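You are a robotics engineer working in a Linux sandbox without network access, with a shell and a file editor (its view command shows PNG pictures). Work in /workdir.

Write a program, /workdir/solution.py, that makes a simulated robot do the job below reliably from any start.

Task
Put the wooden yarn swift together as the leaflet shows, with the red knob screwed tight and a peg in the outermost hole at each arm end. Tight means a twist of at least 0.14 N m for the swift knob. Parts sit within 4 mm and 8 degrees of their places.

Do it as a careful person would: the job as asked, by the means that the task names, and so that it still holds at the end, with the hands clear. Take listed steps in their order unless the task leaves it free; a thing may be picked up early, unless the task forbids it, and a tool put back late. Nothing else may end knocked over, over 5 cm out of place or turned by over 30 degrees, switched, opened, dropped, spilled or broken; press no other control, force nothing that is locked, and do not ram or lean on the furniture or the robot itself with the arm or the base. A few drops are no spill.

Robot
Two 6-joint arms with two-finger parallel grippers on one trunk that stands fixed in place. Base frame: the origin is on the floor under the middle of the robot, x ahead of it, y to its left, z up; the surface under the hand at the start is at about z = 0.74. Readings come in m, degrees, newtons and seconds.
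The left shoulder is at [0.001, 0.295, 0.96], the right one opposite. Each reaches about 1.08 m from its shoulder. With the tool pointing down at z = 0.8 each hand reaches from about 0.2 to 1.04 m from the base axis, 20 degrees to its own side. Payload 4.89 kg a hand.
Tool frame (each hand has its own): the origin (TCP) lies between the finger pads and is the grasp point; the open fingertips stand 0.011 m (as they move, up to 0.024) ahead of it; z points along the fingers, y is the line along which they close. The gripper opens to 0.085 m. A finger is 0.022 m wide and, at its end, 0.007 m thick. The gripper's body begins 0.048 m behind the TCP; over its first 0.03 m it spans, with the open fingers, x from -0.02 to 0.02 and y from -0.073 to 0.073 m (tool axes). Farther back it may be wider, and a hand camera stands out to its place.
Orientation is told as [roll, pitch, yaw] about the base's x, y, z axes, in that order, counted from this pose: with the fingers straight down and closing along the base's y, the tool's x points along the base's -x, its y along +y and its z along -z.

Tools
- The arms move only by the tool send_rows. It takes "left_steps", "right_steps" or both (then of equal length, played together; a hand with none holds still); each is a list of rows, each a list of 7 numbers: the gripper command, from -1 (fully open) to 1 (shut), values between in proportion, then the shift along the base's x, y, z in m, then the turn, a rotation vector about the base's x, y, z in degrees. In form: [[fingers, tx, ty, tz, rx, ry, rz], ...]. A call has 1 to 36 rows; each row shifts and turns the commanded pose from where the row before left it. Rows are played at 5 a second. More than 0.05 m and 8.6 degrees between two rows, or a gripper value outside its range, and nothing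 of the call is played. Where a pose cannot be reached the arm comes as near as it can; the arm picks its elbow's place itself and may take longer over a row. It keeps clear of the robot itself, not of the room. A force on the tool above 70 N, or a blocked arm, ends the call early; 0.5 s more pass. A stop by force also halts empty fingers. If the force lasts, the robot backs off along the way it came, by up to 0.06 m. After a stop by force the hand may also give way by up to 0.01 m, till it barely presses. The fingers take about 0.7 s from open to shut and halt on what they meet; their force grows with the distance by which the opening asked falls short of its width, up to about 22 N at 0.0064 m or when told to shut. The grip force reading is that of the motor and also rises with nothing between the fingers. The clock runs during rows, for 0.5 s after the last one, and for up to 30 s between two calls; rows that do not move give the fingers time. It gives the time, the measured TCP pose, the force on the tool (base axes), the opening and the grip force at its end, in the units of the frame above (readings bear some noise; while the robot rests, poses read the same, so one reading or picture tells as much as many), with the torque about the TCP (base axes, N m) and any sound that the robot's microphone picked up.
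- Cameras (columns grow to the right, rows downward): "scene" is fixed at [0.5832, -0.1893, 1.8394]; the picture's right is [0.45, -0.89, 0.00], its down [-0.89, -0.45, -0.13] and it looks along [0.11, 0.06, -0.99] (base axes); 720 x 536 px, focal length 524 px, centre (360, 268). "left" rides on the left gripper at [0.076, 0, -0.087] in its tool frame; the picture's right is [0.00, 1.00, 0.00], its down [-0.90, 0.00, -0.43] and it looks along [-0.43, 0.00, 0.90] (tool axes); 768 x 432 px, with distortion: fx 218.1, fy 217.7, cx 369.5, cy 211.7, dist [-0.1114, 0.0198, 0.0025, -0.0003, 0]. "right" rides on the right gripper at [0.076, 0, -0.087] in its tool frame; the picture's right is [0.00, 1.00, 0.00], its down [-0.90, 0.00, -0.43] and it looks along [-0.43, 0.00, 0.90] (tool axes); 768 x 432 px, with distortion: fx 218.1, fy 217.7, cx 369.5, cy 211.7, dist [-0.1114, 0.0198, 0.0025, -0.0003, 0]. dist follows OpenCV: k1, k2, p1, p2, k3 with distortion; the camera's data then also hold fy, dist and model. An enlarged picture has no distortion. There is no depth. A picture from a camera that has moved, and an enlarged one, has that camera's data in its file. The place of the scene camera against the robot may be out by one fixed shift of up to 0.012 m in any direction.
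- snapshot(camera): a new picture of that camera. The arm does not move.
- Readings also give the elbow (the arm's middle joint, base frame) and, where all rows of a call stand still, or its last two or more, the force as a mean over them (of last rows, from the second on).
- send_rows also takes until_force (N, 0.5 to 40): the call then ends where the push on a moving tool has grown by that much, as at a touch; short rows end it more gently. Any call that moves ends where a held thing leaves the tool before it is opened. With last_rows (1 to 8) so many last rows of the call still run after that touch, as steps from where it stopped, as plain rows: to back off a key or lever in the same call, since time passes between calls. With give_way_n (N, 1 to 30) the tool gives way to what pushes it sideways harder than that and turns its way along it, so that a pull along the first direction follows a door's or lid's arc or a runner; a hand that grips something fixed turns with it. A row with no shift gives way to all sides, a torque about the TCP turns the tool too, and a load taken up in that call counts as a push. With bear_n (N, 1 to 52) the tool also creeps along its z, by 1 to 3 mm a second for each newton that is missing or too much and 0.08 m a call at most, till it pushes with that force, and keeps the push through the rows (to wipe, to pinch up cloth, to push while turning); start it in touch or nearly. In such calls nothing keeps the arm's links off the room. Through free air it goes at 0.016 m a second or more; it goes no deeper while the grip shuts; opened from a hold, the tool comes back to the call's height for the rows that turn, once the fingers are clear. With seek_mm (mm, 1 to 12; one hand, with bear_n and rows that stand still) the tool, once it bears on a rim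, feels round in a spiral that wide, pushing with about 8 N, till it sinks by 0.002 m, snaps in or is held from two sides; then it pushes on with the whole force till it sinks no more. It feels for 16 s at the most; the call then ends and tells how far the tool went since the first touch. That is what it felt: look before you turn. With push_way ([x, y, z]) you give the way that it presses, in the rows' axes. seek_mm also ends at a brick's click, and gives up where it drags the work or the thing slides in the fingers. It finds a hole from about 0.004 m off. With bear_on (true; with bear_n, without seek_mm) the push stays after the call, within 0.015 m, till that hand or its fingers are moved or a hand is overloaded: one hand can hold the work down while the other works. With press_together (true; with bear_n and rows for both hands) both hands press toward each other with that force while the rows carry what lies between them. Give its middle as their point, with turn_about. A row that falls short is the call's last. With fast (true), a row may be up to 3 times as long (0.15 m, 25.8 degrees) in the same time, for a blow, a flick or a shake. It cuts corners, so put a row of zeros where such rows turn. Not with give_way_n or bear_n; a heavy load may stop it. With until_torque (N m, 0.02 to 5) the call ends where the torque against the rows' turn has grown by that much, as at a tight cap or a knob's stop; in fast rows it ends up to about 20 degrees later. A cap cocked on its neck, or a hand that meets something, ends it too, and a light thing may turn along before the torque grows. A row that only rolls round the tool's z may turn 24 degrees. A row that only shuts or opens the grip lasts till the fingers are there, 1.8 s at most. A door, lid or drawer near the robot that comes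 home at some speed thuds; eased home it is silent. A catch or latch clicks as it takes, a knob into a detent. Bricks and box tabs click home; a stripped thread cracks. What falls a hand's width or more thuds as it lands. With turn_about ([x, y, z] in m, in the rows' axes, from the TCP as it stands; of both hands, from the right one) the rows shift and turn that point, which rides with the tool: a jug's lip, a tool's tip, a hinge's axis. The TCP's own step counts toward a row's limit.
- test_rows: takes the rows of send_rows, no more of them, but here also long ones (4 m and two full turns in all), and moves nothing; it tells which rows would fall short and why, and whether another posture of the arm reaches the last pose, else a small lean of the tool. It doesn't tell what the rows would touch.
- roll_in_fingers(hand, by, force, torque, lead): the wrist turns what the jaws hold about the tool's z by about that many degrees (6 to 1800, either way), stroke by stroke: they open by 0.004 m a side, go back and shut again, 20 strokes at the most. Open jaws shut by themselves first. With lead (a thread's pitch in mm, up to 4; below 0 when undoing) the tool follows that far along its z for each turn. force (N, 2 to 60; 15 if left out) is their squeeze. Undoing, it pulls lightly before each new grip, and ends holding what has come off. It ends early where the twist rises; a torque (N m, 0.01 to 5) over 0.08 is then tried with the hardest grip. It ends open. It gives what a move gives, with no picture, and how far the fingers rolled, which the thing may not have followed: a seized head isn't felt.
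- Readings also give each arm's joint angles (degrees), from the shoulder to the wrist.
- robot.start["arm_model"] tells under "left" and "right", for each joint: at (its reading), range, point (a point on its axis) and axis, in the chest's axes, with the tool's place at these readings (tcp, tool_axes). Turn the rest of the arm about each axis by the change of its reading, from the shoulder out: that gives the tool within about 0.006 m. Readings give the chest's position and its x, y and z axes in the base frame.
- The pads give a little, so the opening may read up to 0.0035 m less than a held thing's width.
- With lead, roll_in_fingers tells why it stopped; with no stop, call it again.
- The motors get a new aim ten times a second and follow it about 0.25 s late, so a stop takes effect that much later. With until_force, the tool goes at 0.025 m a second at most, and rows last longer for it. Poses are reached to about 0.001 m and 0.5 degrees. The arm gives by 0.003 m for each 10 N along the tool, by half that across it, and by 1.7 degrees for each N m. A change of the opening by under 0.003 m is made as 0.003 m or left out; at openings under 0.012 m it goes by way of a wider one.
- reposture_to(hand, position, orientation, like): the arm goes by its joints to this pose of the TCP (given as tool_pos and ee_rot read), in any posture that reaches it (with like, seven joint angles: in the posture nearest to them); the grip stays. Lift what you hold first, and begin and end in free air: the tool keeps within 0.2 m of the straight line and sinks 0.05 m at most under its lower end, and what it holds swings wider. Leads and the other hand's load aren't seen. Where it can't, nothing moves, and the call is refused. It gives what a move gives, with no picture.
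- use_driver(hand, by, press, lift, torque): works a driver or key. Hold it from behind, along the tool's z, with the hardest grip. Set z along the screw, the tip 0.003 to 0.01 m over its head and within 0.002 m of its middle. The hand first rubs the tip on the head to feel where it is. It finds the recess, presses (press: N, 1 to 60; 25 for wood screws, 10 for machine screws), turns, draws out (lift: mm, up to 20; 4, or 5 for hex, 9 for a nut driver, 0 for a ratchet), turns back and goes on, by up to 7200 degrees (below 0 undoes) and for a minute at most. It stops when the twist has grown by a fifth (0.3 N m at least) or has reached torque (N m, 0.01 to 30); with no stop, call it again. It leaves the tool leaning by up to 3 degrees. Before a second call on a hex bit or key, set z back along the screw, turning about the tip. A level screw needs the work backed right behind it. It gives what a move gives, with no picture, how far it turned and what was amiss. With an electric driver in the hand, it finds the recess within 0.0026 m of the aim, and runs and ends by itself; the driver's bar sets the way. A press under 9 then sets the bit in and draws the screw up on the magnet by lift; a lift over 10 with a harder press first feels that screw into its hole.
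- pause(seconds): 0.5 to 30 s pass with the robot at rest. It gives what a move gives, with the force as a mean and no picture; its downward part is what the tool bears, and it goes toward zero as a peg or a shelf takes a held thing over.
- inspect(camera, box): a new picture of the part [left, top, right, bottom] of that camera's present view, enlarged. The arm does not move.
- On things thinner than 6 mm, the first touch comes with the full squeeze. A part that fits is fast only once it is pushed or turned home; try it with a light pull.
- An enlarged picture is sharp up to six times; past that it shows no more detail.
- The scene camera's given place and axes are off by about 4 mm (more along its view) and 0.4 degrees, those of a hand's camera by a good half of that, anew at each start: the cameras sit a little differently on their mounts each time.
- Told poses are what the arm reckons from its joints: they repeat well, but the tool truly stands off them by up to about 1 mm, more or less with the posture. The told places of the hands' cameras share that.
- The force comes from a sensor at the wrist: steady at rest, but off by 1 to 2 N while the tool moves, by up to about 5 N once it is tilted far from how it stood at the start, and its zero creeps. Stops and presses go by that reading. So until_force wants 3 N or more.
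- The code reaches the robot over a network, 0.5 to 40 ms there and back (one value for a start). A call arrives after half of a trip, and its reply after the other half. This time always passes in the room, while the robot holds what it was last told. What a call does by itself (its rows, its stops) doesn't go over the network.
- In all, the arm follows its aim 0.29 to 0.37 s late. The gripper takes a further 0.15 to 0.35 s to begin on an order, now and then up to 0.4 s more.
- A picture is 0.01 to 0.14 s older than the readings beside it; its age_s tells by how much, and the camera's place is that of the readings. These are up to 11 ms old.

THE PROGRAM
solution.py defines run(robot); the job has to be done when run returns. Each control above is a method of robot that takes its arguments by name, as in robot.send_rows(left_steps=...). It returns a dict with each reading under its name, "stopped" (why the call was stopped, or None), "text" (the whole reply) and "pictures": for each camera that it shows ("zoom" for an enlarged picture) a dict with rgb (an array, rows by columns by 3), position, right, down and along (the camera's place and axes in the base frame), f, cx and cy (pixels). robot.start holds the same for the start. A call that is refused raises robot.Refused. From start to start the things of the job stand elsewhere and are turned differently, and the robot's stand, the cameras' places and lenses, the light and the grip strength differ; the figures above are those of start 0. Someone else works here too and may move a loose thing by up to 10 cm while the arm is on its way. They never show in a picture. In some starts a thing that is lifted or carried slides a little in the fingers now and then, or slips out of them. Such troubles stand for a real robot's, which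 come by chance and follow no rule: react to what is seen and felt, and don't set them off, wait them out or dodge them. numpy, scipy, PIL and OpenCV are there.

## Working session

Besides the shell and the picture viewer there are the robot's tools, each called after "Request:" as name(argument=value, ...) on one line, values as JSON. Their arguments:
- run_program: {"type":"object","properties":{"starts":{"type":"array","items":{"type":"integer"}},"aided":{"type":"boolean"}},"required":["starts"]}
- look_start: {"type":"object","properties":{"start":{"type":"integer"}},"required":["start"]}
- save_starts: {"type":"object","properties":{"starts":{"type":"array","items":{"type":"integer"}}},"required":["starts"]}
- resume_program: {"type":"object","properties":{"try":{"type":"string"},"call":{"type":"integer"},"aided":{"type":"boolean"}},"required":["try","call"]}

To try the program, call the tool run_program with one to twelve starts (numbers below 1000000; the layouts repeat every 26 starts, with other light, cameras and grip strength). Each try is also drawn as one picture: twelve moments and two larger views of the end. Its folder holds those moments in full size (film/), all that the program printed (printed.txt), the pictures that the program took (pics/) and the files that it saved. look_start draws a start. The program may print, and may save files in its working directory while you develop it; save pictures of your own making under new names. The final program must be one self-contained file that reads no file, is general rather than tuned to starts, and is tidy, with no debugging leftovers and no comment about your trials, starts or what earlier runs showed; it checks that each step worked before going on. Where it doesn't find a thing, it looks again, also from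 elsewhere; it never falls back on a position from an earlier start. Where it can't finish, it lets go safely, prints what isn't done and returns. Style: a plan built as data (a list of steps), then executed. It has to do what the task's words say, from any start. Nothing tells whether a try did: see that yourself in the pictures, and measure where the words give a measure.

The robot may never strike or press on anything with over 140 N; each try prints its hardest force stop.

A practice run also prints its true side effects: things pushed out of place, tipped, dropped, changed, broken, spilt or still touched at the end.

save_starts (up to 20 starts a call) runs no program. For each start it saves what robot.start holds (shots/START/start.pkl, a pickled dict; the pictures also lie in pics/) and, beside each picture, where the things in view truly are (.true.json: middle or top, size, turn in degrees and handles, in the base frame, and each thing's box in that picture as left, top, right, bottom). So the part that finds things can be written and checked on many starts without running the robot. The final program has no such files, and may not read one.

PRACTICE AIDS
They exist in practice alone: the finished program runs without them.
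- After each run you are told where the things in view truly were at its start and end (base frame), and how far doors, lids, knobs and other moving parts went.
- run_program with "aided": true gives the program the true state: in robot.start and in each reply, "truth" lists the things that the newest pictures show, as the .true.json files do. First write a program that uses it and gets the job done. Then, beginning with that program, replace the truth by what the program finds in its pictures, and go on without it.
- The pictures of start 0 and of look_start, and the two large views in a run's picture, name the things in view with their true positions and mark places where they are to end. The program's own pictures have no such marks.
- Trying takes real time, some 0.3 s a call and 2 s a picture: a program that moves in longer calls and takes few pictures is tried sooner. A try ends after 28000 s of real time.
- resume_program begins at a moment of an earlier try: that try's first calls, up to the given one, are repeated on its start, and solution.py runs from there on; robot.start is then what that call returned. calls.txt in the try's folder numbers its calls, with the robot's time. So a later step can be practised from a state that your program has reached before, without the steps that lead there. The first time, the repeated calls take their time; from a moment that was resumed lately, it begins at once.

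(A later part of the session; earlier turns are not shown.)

View /workdir/runs/057_start56/film.png

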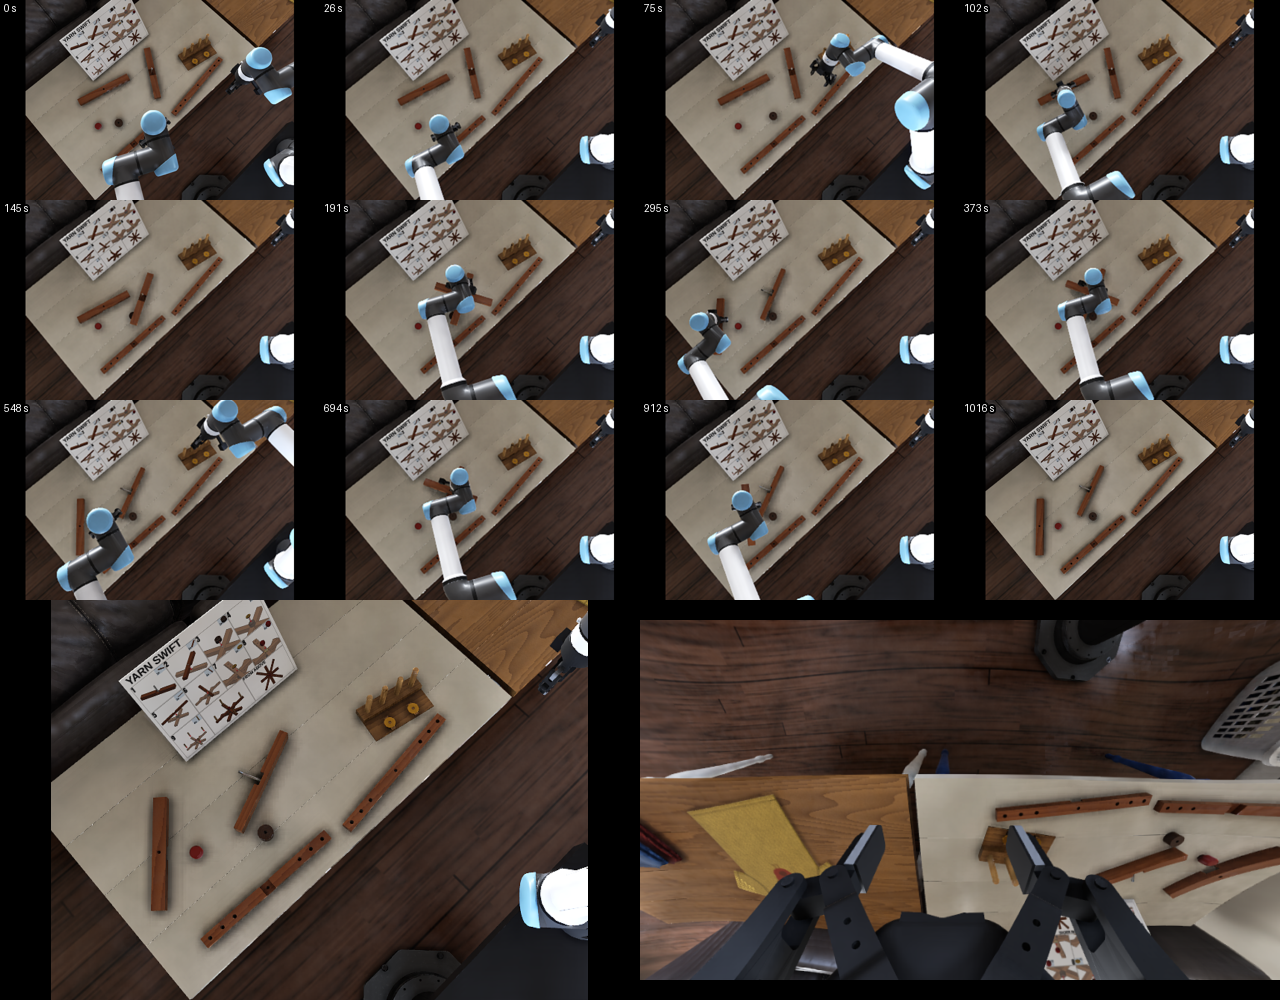

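```bash
cd /workdir && wc -l src/* && cat build.sh && cat src/h_steps.py src/i_plan.py
```

```text
   113 src/a_geometry.py
   325 src/b_shapes.py
   270 src/c_vision.py
    90 src/cc_fallen.py
    83 src/d_map.py
   179 src/e_hand.py
   314 src/f_bench.py
   258 src/g_looking.py
   565 src/h_steps.py
    44 src/i_plan.py
  2241 total
#!/bin/bash
# usage: build.sh [final | dev [run_dir step [extra.py]]]
cd /workdir; cat src/*.py > solution.py
if [ "$1" != final ]; then cat scratch/hook.py >> solution.py
 [ -n "$2" ] && [ "$2" != - ] && echo "RESUME = ('/workdir/runs/$2', $3)" >> solution.py
 [ -n "$4" ] && cat $4 >> solution.py
fi
mkdir -p /tmp/b; cd /tmp/b; python /workdir/solution.py


# ---------------------------------------------------------------- picking up and putting down

class Handler(Looker):
    """Moves loose things about on the table."""

    def __init__(self, robot):
        super().__init__(robot)
        self.site = None

    def stance_at(self, hand, thing, goal, hold):
        poses = twins(thing.shape, raised(goal, 5 * MM if thing.shape is WASHER else 0))
        lift = max(HOVER, TABLE + PIN.height + 15 * MM - goal[2, 3])
        return best_stance(self.bench, hand, thing, poses, inverse(hold), thing.shape.width_in(hold), lift)

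    def choose_grip(self, things, goal, loose):
        """The hand, thing and grip with which picking up and, if there is a goal, putting there go most easily.

        Of like things, the earlier ones in the list are preferred.
        """
        best, shape = (np.inf,), things[0].shape
        for grip in sorted(grips_of(things[0], loose), key=lambda grip: grip.cost):
            for hand, (rank, thing) in itertools.product(self.hands, enumerate(things)):
                if grip.cost >= best[0]:
                    break
                poses = [thing.pose] if thing.tumbled else twins(shape, thing.pose)
                start = best_stance(self.bench, hand, thing, poses, grip.tool, grip.width)
                cost = grip.cost + start.cost + 0.4 * rank
                if cost < best[0] and goal is not None:
                    cost += self.stance_at(hand, thing, goal, inverse(grip.tool)).cost
                best = min(best, (cost, hand, thing, grip, start), key=lambda entry: entry[0])
        return best[1:]

    def approach(self, hand, thing, grip, stance, lift=HOVER):
        """Look at a thing from above it and line the fingers up. Returns the pose that they have to sink to."""
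        twin = inverse(thing.pose) @ stance.pose
        hand.opening = max(stance.opening, thing.shape.size[1] + 30 * MM)
        self.travel(hand, raised(stance.pose @ grip.tool, lift))
        if not self.look_at(hand, thing):
            raise thing.doubt("is not where it was")
        thing.pose = raised(thing.pose, (stance.pose - thing.pose)[2, 3]) @ twin
        hand.opening = stance.opening
        hand.settle(raised(thing.pose @ grip.tool, lift - 10 * MM), play=0.6 * MM)
        return thing.pose @ grip.tool

    def grasp(self, hand, thing, grip, stance):
        """Close the fingers on a thing. For a washer that lies about, their tips first feel for what it lies on."""
        tool = self.approach(hand, thing, grip, stance)
        if hand.sink(tool[2, 3], 3.5 * MM, 5) and (hand.pose - tool)[2, 3] > 2 * MM:
            raise thing.doubt("has something beside it that the fingers met")
        if thing.shape is WASHER and not thing.racked:
            hand.opening = grip.width + 6 * MM
            hand.play([hand.aim])
            hand.sink(tool[2, 3] - 5.5 * MM, 0.6 * MM, 3)
        hand.set_opening(0.0)
        if abs(hand.width - grip.width) > 3 * MM:
            hand.set_opening(stance.opening)
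            raise thing.doubt("did not come between the fingers as it should")
        hand.held, hand.hold = thing, inverse(raised(tool, (hand.pose - tool)[2, 3])) @ thing.pose

    def take(self, hand, thing, grip, stance):
        """Grip a thing and lift it clear."""
        self.grasp(hand, thing, grip, stance)
        thing.taken_from, thing.racked = [thing.pose] * bool(thing.flat or thing.racked), False
        hand.move(raised(hand.aim, (30 if thing.shape is PEG else 15) * MM), pace=8 * MM)

    def let_go(self, hand, opening):
        """Open the fingers and rise clear of what they held."""
        thing, hand.held = hand.held, None
        thing.pose = hand.pose @ hand.hold
        hand.set_opening(opening)
        hand.move(raised(hand.aim, HOVER), pace=10 * MM)

    def lower(self, hand, tool, entry, notch):
        """Feel the held thing down toward a tool pose, going on after a mere catch. Returns how far above that it rests."""
        for height, pace in ((entry - 5 * MM, 1.2 * MM), (notch + 4 * MM, 3 * MM), (-3 * MM, 1.2 * MM)):
            while (before := (hand.pose - tool)[2, 3]) > height and hand.sink(tool[2, 3] + height, pace):
                left = (hand.pose - tool)[2, 3]
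                if not 2 * MM < left < min(before - MM, entry - 3 * MM):
                    return left
        return (hand.pose - tool)[2, 3]

    def put_down(self, hand, spots):
        """Put the held thing on the first of some spots that the hand can manage, or on the next if it meets something."""
        thing = hand.held
        stances = (self.stance_at(hand, thing, spot, hand.hold) for spot in spots)
        stance = None
        for stance in itertools.islice((stance for stance in stances if stance.pose is not None), 2):
            self.travel(hand, raised(stance.pose, HOVER) @ inverse(hand.hold))
            self.measure_hold(hand)
            tool = stance.pose @ inverse(hand.hold)
            hand.move(raised(tool, 35 * MM))
            if self.lower(hand, tool, 45 * MM, 4 * MM) < 8 * MM:
                break
        if stance is None:
            raise Trouble(f"the {thing.name} cannot be put down")
        self.let_go(hand, stance.opening)
        thing.pose = stance.pose
        if not self.look_at(hand, thing):
            raise thing.doubt("does not lie as it should")

    def hand_over(self, giver, quarters):
        """Pass the held bar to the other hand, which takes it as if it lay rolled by so many quarter turns."""
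        bar, tool, taker = giver.held, inverse(giver.hold), self.other(giver)
        grip = min(rolled_grips(bar.shape, quarters), key=lambda grip: grip.tool[0, 3] * tool[0, 3])
        pose = meeting_pose(bar.shape, {giver: tool, taker: grip.tool})
        self.travel(giver, pose @ tool)
        taker.opening = WIDEST
        self.cross(taker, pose @ grip.tool @ DRAWN_BACK)
        taker.move(pose @ grip.tool, pace=8 * MM)
        taker.set_opening(0.0)
        taken = abs(taker.width - grip.width) < 3 * MM
        if taken:
            giver.held, taker.held, taker.hold = None, bar, inverse(grip.tool)
        free = giver if taken else taker
        free.set_opening(WIDEST)
        free.move(free.aim @ DRAWN_BACK, pace=10 * MM)
        self.park(free)
        if not taken:
            raise Trouble(f"the {taker.name} hand did not get hold of the {bar.name}")
        return taker

    def roll_upright(self, bar):
        """Pick up a bar that lies on its side or back and bring it the right way up. Returns the hand that has it."""
        way, quarters = self.choose_grip([bar], None, loose=True), quarters_of(bar.pose)
        if not way:
            raise Trouble(f"the {bar.name} cannot be gripped where it lies")
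        self.take(*way)
        hand = way[0]
        while quarters:
            quarters -= np.sign(quarters)
            hand = self.hand_over(hand, quarters)
        return hand

    def lay(self, thing, spots):
        """Move a thing to the first of some spots on the table that can be managed."""
        if not thing.shape.round and self.is_far(thing):
            self.slide_near(thing)
        for spot in spots:
            way = self.choose_grip([thing], spot, loose=True)
            if way:
                self.take(*way)
                return self.put_down(way[0], [spot])
        raise Trouble(f"there is no way to move the {thing.name}")

    def spots_for(self, thing, hands):
        """Poses for a thing out of the way on the table: standing, and lying on its side or back."""
        shape = thing.shape
        spots = free_spots(self.bench, hands, thing, outline_at(self.site, thing)) or free_spots(self.bench, hands, thing, [])
        if shape.round:
            ways = [(shape.size[0], turn(UP * yaw) @ turn((0, 90, 0))) for yaw in range(0, 360, 30) if shape is not WASHER]
        else:
            ways = [(shape.size[2 - quarters % 2], turn((90 * quarters, 0, 0))) for quarters in (1, 2, 3)]
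        return spots, [spot @ shape.posed(UP * height / 2, rotation) for spot in spots for height, rotation in ways]

    def lay_aside(self, thing, goal=None):
        """Set a thing up out of the way. If it has tumbled too awkwardly for that, lay it so that it can go on from there."""
        if thing.shape is WASHER and thing.low:
            return self.push_clear(thing)
        if thing.tumbled and not thing.shape.round:
            hand = self.roll_upright(thing)
            return self.put_down(hand, self.spots_for(thing, [hand])[0])
        spots, lying = self.spots_for(thing, self.hands)
        handy = (spot for spot in lying * bool(thing.tumbled)
                 if self.choose_grip([Thing(thing.name, thing.shape, spot)], spots[0] if goal is None else goal, loose=True))
        self.lay(thing, itertools.chain(spots * (thing.shape is not PEG), handy))

    def choose_slide(self, thing):
        """A shift that brings a far thing near, what is in its way, and the hand and press that can do it."""
        ways = [(hand, press, best_stance(self.bench, hand, thing, twins(thing.shape, thing.pose), press.tool,
                                          press.width, 25 * MM))
                for hand, press in itertools.product(self.hands, presses_on(thing.shape))]
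        ways = sorted((way for way in ways if way[2].pose is not None), key=lambda way: way[1].cost + way[2].cost)
        for (shift, blockers), (hand, press, stance) in itertools.product(slides_of(self.bench, self.hands, thing), ways):
            path = [shifted(stance.pose, shift * share) @ press.tool for share in np.linspace(1, 0, 12)]
            if all(np.isfinite(hand.strain(pose)) and self.bench.room(hand, pose, press.width, thing, *blockers) > 6 * MM
                   for pose in path):
                return shift, blockers, hand, press, stance
        raise Trouble(f"the {thing.name} lies out of reach")

    def is_far(self, thing):
        """Whether a thing lies too far off to be gripped well."""
        if min(overreach(hand, thing.pose[:3, 3], 0.9) for hand in self.hands) < 0:
            return False
        way = self.choose_grip([thing], None, loose=True)
        return not way or way[2].cost + way[3].cost > 3

    def touch_down(self, hand, thing, press, stance):
        """Set the fingertips down on or beside a thing."""
        height = self.approach(hand, thing, press, stance._replace(opening=press.width), 25 * MM)[2, 3]
        if not hand.sink(height - 12 * MM, 1.5 * MM) or hand.pose[2, 3] > height + 6 * MM:
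            raise thing.doubt("was missed by the fingertips")

    def slide_near(self, bar):
        """Slide a bar nearer with the fingertips on top of it, once what lies in its way has been moved."""
        shift, blockers, hand, press, stance = self.choose_slide(bar)
        lane = [(bar.shape, shifted(bar.pose, shift * share)) for share in np.linspace(0, 1, 8)]
        for blocker in blockers:
            self.lay(blocker, free_spots(self.bench, self.hands, blocker, lane))
        self.touch_down(hand, bar, press, stance)
        hand.press([hand.aim] * 8, 9)
        hand.press(hand.between(hand.aim, shifted(hand.aim, shift), 7 * MM), 9)
        bar.pose, hand.opening = shifted(bar.pose, shift), WIDEST
        hand.move(raised(hand.aim, HOVER), pace=10 * MM)
        if not self.look_at(hand, bar, 20 * MM):
            raise Trouble(f"the {bar.name} did not slide along")

    def push_clear(self, washer):
        """Push a washer away from the things that it lies on or against, with shut fingers behind its rim."""
        middle, others = apply(washer.pose, WASHER.middle), self.bench.besides(washer)

        def gap(way):
            end = middle + along(way) * 45 * MM
            return min(self.bench.map.inside(end), *(footprint_gap(*other, end) for other in others))

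        ways = sorted((way for way in range(0, 360, 15) if gap(way) > 10 * MM), key=gap, reverse=True)
        for way, hand, yaw in itertools.product(ways, self.hands, (90, -90)):
            press = Grip(tool_pose((-27 * MM, 0, reach_of_fingers(0) + 4 * MM), yaw), 0.0, 0)
            stance = best_stance(self.bench, hand, washer, [level(*middle, way)], press.tool, press.width)
            if stance.pose is not None:
                break
        else:
            raise Trouble("the fingers cannot get at the washer")
        self.touch_down(hand, washer, press, stance)
        start = raised(hand.aim, MM)
        end = shifted(start, along(way) * 48 * MM)
        hand.move(start, end, raised(end, HOVER), pace=4 * MM)
        hand.opening = WIDEST
        if not self.seek(washer):
            raise washer.doubt("was pushed out of sight")


# ---------------------------------------------------------------- building

TIGHT = 0.14
TRIES = 5


class Worker(Handler):
    """Puts the parts on the swift."""

    def place_of(self, seat):
        """Where a part belongs, by what has been put together so far."""
        carrier = self.bench.one(seat.on).pose
        return level(*apply(carrier, (seat.out, 0, 0))[:2], TABLE + seat.height, yaw_of(carrier) + seat.yaw)

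    def stands_in(self, thing):
        """Whether a part has entered the seat that it was taken to."""
        if thing.seat is None or thing.seated:
            return False
        place = self.place_of(thing.seat)
        square = thing.shape.round or abs(wrap(yaw_of(thing.pose) - yaw_of(place), 180)) < 5
        return square and apart(thing.pose, place) < 7 * MM and slant(thing.pose) < 8 \
            and (thing.pose - place)[2, 3] < thing.seat.entry - 2 * MM

    def take_for(self, seat):
        """Pick up a part for a seat: a stray one, else a near one. If no grip suits, it is first laid better."""
        goal = self.place_of(seat)
        things = [thing for thing in self.bench.things if thing.shape is seat.shape and not thing.seated]
        things.sort(key=lambda thing: apart(thing.pose, goal))
        things = [thing for thing in things if not thing.racked][:1] or things
        way = self.choose_grip(things, goal, loose=False)
        if not way:
            things = things[:1]
            self.lay_aside(things[0], goal)
            way = self.choose_grip(things, goal, loose=False)
        if not way:
            raise Trouble(f"the {things[0].name} cannot be gripped where it lies")
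        way[1].seat = seat
        self.take(*way)
        return way[0]

    def way_to(self, thing):
< truncated lines 295-335 >
...ly(foot.pose, PIN.hull()[-8:] * (4, 4, 1))]))
        if not self.fit_swift([view], 8 * MM, 3):
            raise Trouble("the swift is not where it was")
        fit = refine([view], PIN, foot.pose, (1, 1, 0.3, 0, 0, 0), 1.2 * MM, self.bench.near(foot.pose, foot))
        return view, (*(fit.pose if fit.score > 0.4 else foot.pose)[:2, 3], TABLE + seat.height)

    def sight_seat(self, hand, seat):
        """A close-up of a seat, and where exactly a part has to sit by that picture."""
        view, place = (self.sight_hole if seat.out else self.sight_pin)(hand, seat)
        return view, level(*place, yaw_of(self.place_of(seat)))

    def line_up(self, hand, seat):
        """Bring the held part just over its seat. Returns the tool's pose with the part seated, and the stance."""
        thing, goal = hand.held, self.place_of(seat)
        stance = self.stance_at(hand, thing, goal, hand.hold)
        if stance.pose is None:
            raise Trouble(f"the {thing.name} sits badly in the fingers")
        yaw, clear = yaw_of(stance.pose), seat.entry + seat.notch + (22 if thing.shape is PEG else 14) * MM
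        mouth = goal[:3, 3] + UP * (seat.entry + seat.notch)
        self.look_past_load(hand, raised(level(*goal[:3, 3], yaw), clear) @ inverse(hand.hold), mouth)
        self.measure_hold(hand)
        _, seen = self.sight_seat(hand, seat)
        yaw += 0 if thing.shape.round else wrap(yaw_of(seen) - yaw, 180)
        tool = level(*seen[:3, 3], yaw) @ inverse(hand.hold)
        hand.move(raised(tool, clear), pace=10 * MM)
        hand.settle(raised(tool, seat.entry + 4 * MM), apply(hand.hold, UP * seat.notch))
        return tool, stance

    def fit_on(self, hand, seat):
        """Lower the held part into its seat, feeling for the hole if need be. Returns as line_up does."""
        for _ in range(3):
            tool, stance = self.line_up(hand, seat)
            left = self.lower(hand, tool, seat.entry, seat.notch)
            for _ in range(2):
                if 5.5 * MM < left < seat.entry + 4 * MM:
                    hand.press([hand.aim] * 3, 5, seek_mm=4)
                    left = self.lower(hand, tool, seat.entry, seat.notch)
            if left < 5.5 * MM:
                return tool, stance
            hand.move(raised(hand.aim, seat.entry + 14 * MM - left), pace=6 * MM)
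        raise Trouble(f"the {hand.held.name} does not go into its place")

    def confirm(self, hand, thing, proud=4.5 * MM):
        """Check with a close-up that a part sits in its seat, and no more than so proud of it."""
        seat = thing.seat
        thing.pose = raised(thing.pose, TABLE + seat.height - thing.pose[2, 3])
        view, place = self.sight_seat(hand, seat)
        place = place @ level(0, 0, 0, 180 * (abs(wrap(yaw_of(thing.pose) - yaw_of(place))) > 90))
        spread = (0.4, 0.4, 5, 3, 3, 0) if thing.shape is PEG else (0.5, 0.5, 5, 0, 0, 0 if thing.shape.round else 3)
        sag = TABLE + seat.height - place[2, 3]
        others = [(shape, raised(pose, -sag)) for shape, pose in self.bench.near(place, thing)]
        fit = max((refine([view], thing.shape, raised(place, lift), spread, 3 * MM, others, place)
                   for lift in (0, 5 * MM, 10 * MM)), key=lambda fit: fit.score)
        if fit.marks.get("body", fit.score) < 0.45 or (fit.pose - place)[2, 3] > proud:
            raise thing.doubt("is not in its place")
        thing.settle_at(level(*place[:2, 3], TABLE + seat.height, yaw_of(fit.pose)))

    def twist_in(self, hand, seat):
        """Work a peg into its tight hole by twisting it to and fro: a push hard enough by itself would tip the swift.

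        The arm sags under the push, so the peg is leant outward to suit. Returns whether it went all the way in.
        """
        peg = hand.aim @ hand.hold
        outward = along(bearing((peg - self.bench.one(PIN_FOOT).pose)[:3, 3]))
        leant = pose_of(peg[:3, 3], turn(np.cross(UP, outward) * 3) @ peg[:3, :3]) @ inverse(hand.hold)
        hand.press(hand.between(hand.aim, leant, MM, 0.5), 6)
        for _ in range(8):
            before = hand.pose[2, 3]
            strokes = [hand.aim @ hand.hold @ level(0, 0, 0, yaw) @ inverse(hand.hold)
                       for yaw in (5, 10, 15, 10, 5, 0, -5, -10, -15, -10, -5, 0) * 3]
            hand.press([pose if hand.posture(pose)[0] < 0.996 and self.bench.room(hand, pose, hand.width, hand.held) > 3 * MM
                        else hand.aim for pose in strokes], 6)
            if before - hand.pose[2, 3] < 0.5 * MM:
                break
        return (hand.pose @ hand.hold)[2, 3] < TABLE + seat.height - 4 * MM

    def free_hands(self):
        """Draw the hands out of the work and put what they hold back where it came from, or else aside."""
        for hand in self.hands:
            thing = hand.held
            if thing:
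                hand.move(raised(hand.aim, max(0.0, TABLE + PIN.height + 15 * MM - (hand.aim @ hand.hold)[2, 3])), pace=6 * MM)
                home, thing.taken_from = thing.taken_from, []
                standing, lying = self.spots_for(thing, [hand])
                self.put_down(hand, home + (lying + standing if thing.shape is PEG else standing + lying))
            else:
                hand.set_opening(max(hand.opening, hand.width + 10 * MM))
            hand.move(raised(hand.aim, max(0.0, TABLE + 0.2 - hand.aim[2, 3])), pace=20 * MM)

    def is_astray(self, thing):
        """Whether a loose part lies badly or in the way. Pegs and washers are picked up from wherever they lie."""
        if not thing.known or thing.seated or thing.shape in (RACK, LEAFLET, PEG, WASHER):
            return False
        if not thing.flat:
            return not (thing.shape is KNOB and self.stands_in(thing))
        points = apply(thing.pose, thing.shape.hull())
        return any(footprint_gap(*bar, points).min() < 10 * MM for bar in outline_at(self.site, thing))

    def recover(self):
        """After some trouble: free the hands, see where everything is now, and put right what lies astray."""
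        self.free_hands()
        for _ in range(5):
            missing = self.survey()
            if self.bench.swift():
                self.site = self.bench.one(PIN_FOOT).pose
            for thing in filter(self.stands_in, self.bench.things):
                place = self.place_of(thing.seat)
                if thing.known and thing.shape is not PEG and (thing.pose - place)[2, 3] < 4 * MM:
                    thing.settle_at(level(*place[:3, 3], yaw_of(thing.pose)))
            astray = list(filter(self.is_astray, self.bench.things))
            if not astray:
                break
            self.lay_aside(max(astray, key=lambda thing: apply(thing.pose, thing.shape.middle)[2]))
        if missing or astray:
            raise Trouble(f"the {(missing + astray)[0].name} is lost or lies badly")

    def carry_out(self, action, details):
        """Do one step of the plan; after trouble, recover and try again, giving things a wider berth."""
        for attempt in range(TRIES):
            self.berth = min(BERTH + attempt * 10 * MM, 45 * MM)
            try:
                if attempt:
                    self.recover()
                return action(self, *details)
            except (Trouble, self.robot.Refused) as trouble:
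                print(f"Trouble: {trouble}")
        raise Stuck("one step kept going wrong")

    def stand_down(self):
        """Put down whatever is held and take the hands clear."""
        for _ in range(TRIES):
            try:
                self.free_hands()
                for hand in self.hands:
                    self.park(hand)
                return
            except (Trouble, self.robot.Refused) as trouble:
                print(f"Trouble: {trouble}")

    # ------------------------------------------------------------ the kinds of step

    def find_parts(self):
        missing = self.survey()
        if missing:
            raise Stuck(f"the {missing[0].name} is nowhere to be seen")

    def gather(self):
        """Bring the bars that lie too far off within reach."""
        for bar in map(self.bench.one, YAWS):
            if self.is_far(bar):
                self.slide_near(bar)

    def make_room(self):
        """Choose where to build, move aside what lies there, and fetch small parts from where they would be cut off."""
        for site, blockers in choose_site(self.bench, self.hands):
            if all(free_spots(self.bench, self.hands, thing, outline_at(site, thing)) for thing in blockers):
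                self.site = site
                for thing in sorted(blockers, key=lambda thing: thing.shape.round):
                    self.lay_aside(thing)
                for thing in filter(self.is_far, map(self.bench.one, (SPACER, KNOB))):
                    self.lay_aside(thing)
                return
        raise Stuck("there is no room to build the swift")

    def set_foot(self):
        foot = self.bench.one(PIN_FOOT)
        if apart(foot.pose, self.site) > 5 * MM or abs(wrap(yaw_of(foot.pose) - yaw_of(self.site), 180)) > 3:
            self.lay(foot, [self.site])
        foot.seated = True

    def is_filled(self, seat):
        return any(thing.seat == seat for thing in self.bench.swift())

    def put_on(self, seat):
        if not self.is_filled(seat):
            hand = self.take_for(seat)
            thing = hand.held
            _, stance = self.fit_on(hand, seat)
            self.let_go(hand, stance.opening)
            self.confirm(hand, thing)

    def start_knob(self, seat):
        """Set the knob on the pin and give it half a turn under a light push, so that its thread takes."""
        knob = self.bench.one(KNOB)
        if self.is_filled(seat):
            return
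        if self.stands_in(knob):
            hand, _, _, stance = way = self.way_to(knob)
            self.grasp(*way)
        else:
            hand = self.take_for(seat)
            tool, stance = self.line_up(hand, seat)
            hand.sink(tool[2, 3], 1.2 * MM)
            if (hand.pose - tool)[2, 3] > seat.entry - 2.5 * MM:
                hand.press([hand.aim] * 3, 4, seek_mm=4)
            if not 4 * MM < (hand.pose - tool)[2, 3] < seat.entry - 2.5 * MM:
                raise Trouble("the knob does not go on the pin")
        angle = min(180, hand.posture(hand.aim)[2] + 160)
        hand.press(hand.swing((hand.pose @ hand.hold)[:3, 3], angle, 8), 3)
        self.let_go(hand, stance.opening)
        knob.settle_at(level(*knob.pose[:3, 3]))

    def wrench(self, hand):
        """Grip the knob hard and turn it on by small steps. Returns the greatest twist that was felt."""
        slack, twists = hand.twist, []
        hand.set_opening(0.0)
        while len(twists) < 8 and sum(twist > TIGHT * 1.3 for twist in twists) < 2:
            hand.press([hand.aim] * 2 + hand.swing(hand.aim[:3, 3], 4, 1), 2.5)
            twists.append(hand.twist - slack)
        hand.set_opening(50 * MM)
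        return sorted(twists)[-2]

    def tighten(self, seat):
        """Run the knob down its thread, twist it tight and check that it has come all the way down."""
        self.start_knob(seat)
        hand, knob, _, _ = way = self.way_to(self.bench.one(KNOB))
        tool = self.approach(*way)
        hand.sink(tool[2, 3], 3.5 * MM, 5)
        for _ in range(6):
            resists = hand.roll(1080)
            hand.move(raised(tool, (hand.pose - tool)[2, 3]))
            if resists and self.wrench(hand) > TIGHT * 1.1:
                hand.move(raised(tool, HOVER), pace=10 * MM)
                return self.confirm(hand, knob, 3 * MM)
        raise knob.doubt("does not get tight")

    def leave_peg(self, hand, tool, stance, proud):
        """Bring the arm level again by its peg, let go and check the peg."""
        peg = hand.held
        hand.move(tool, pace=3 * MM)
        self.let_go(hand, stance.opening)
        self.confirm(hand, peg, proud)

    def put_peg(self, seats):
        """Fill a hole: one where a peg stands half in, the one across from a lone peg, or else the farthest."""
        for peg in filter(self.stands_in, self.bench.things):
            hand, _, _, stance = way = self.way_to(peg)
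            self.grasp(*way)
            self.twist_in(hand, peg.seat)
            tool = level(*peg.pose[:2, 3], TABLE + peg.seat.height, yaw_of(peg.pose)) @ inverse(hand.hold)
            return self.leave_peg(hand, tool, stance, 4 * MM)
        free = [seat for seat in seats if not self.is_filled(seat)]
        seat = max(free, key=lambda seat: self.place_of(seat)[0, 3] - sum(other.on is seat.on for other in free))
        hand = self.take_for(seat)
        for _ in range(3):
            tool, stance = self.line_up(hand, seat)
            hand.sink(tool[2, 3] - 5 * MM, 1.2 * MM, 3)
            if self.twist_in(hand, seat):
                return self.leave_peg(hand, tool, stance, 2.8 * MM)
            hand.move(raised(tool, seat.entry + 14 * MM), pace=4 * MM)
        raise Trouble("the peg does not go into its hole")


# ---------------------------------------------------------------- the plan

# A part's seat: the part that carries it, how far out on that, how it is turned against it, the height of its
# underside over the table, how far it travels from entering to sitting, and how deep its notch has to mesh.
Seat = namedtuple("Seat", "shape on out yaw height entry notch")


def on_pin(shape, height, on=PIN_FOOT, yaw=0, notch=0):
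    return Seat(shape, on, 0.0, yaw, height * MM, PIN.height - (height + notch) * MM, notch * MM)


OUTER_HOLES = [Seat(PEG, arm, out * MM, 0, 51 * MM, 16 * MM, 0.0) for arm in (LOWER_ARM, UPPER_ARM) for out in (190, -190)]

PLAN = [
    ("find the parts", Worker.find_parts),
    ("check the cameras", Worker.check_cameras),
    ("gather the parts", Worker.gather),
    ("make room", Worker.make_room),
    ("set out the foot with the pin", Worker.set_foot),
    ("lay the cross foot over it", Worker.put_on, on_pin(CROSS_FOOT, 0, yaw=90, notch=12)),
    ("put on the spacer", Worker.put_on, on_pin(SPACER, 24)),
    ("put on the first washer", Worker.put_on, on_pin(WASHER, 46)),
    ("put on the lower arm", Worker.put_on, on_pin(LOWER_ARM, 49, yaw=45)),
    ("lay the upper arm over it", Worker.put_on, on_pin(UPPER_ARM, 49, on=LOWER_ARM, yaw=90, notch=9)),
    ("put on the second washer", Worker.put_on, on_pin(WASHER, 67)),
    ("set the knob on the pin", Worker.start_knob, on_pin(KNOB, 70.5)),
    ("screw the knob tight", Worker.tighten, on_pin(KNOB, 70.5)),
    *((f"put in the {nth} peg", Worker.put_peg, OUTER_HOLES) for nth in ("first", "second", "third", "fourth")),
]


def run(robot):
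    worker = Worker(robot)
    for index, (_, action, *details) in enumerate(PLAN):
        try:
            worker.carry_out(action, details)
        except Stuck as reason:
            print(f"Giving up: {reason}. Not done: " + "; ".join(name for name, *_ in PLAN[index:]))
            break
    else:
        print("The swift is together.")
    worker.stand_down()
```

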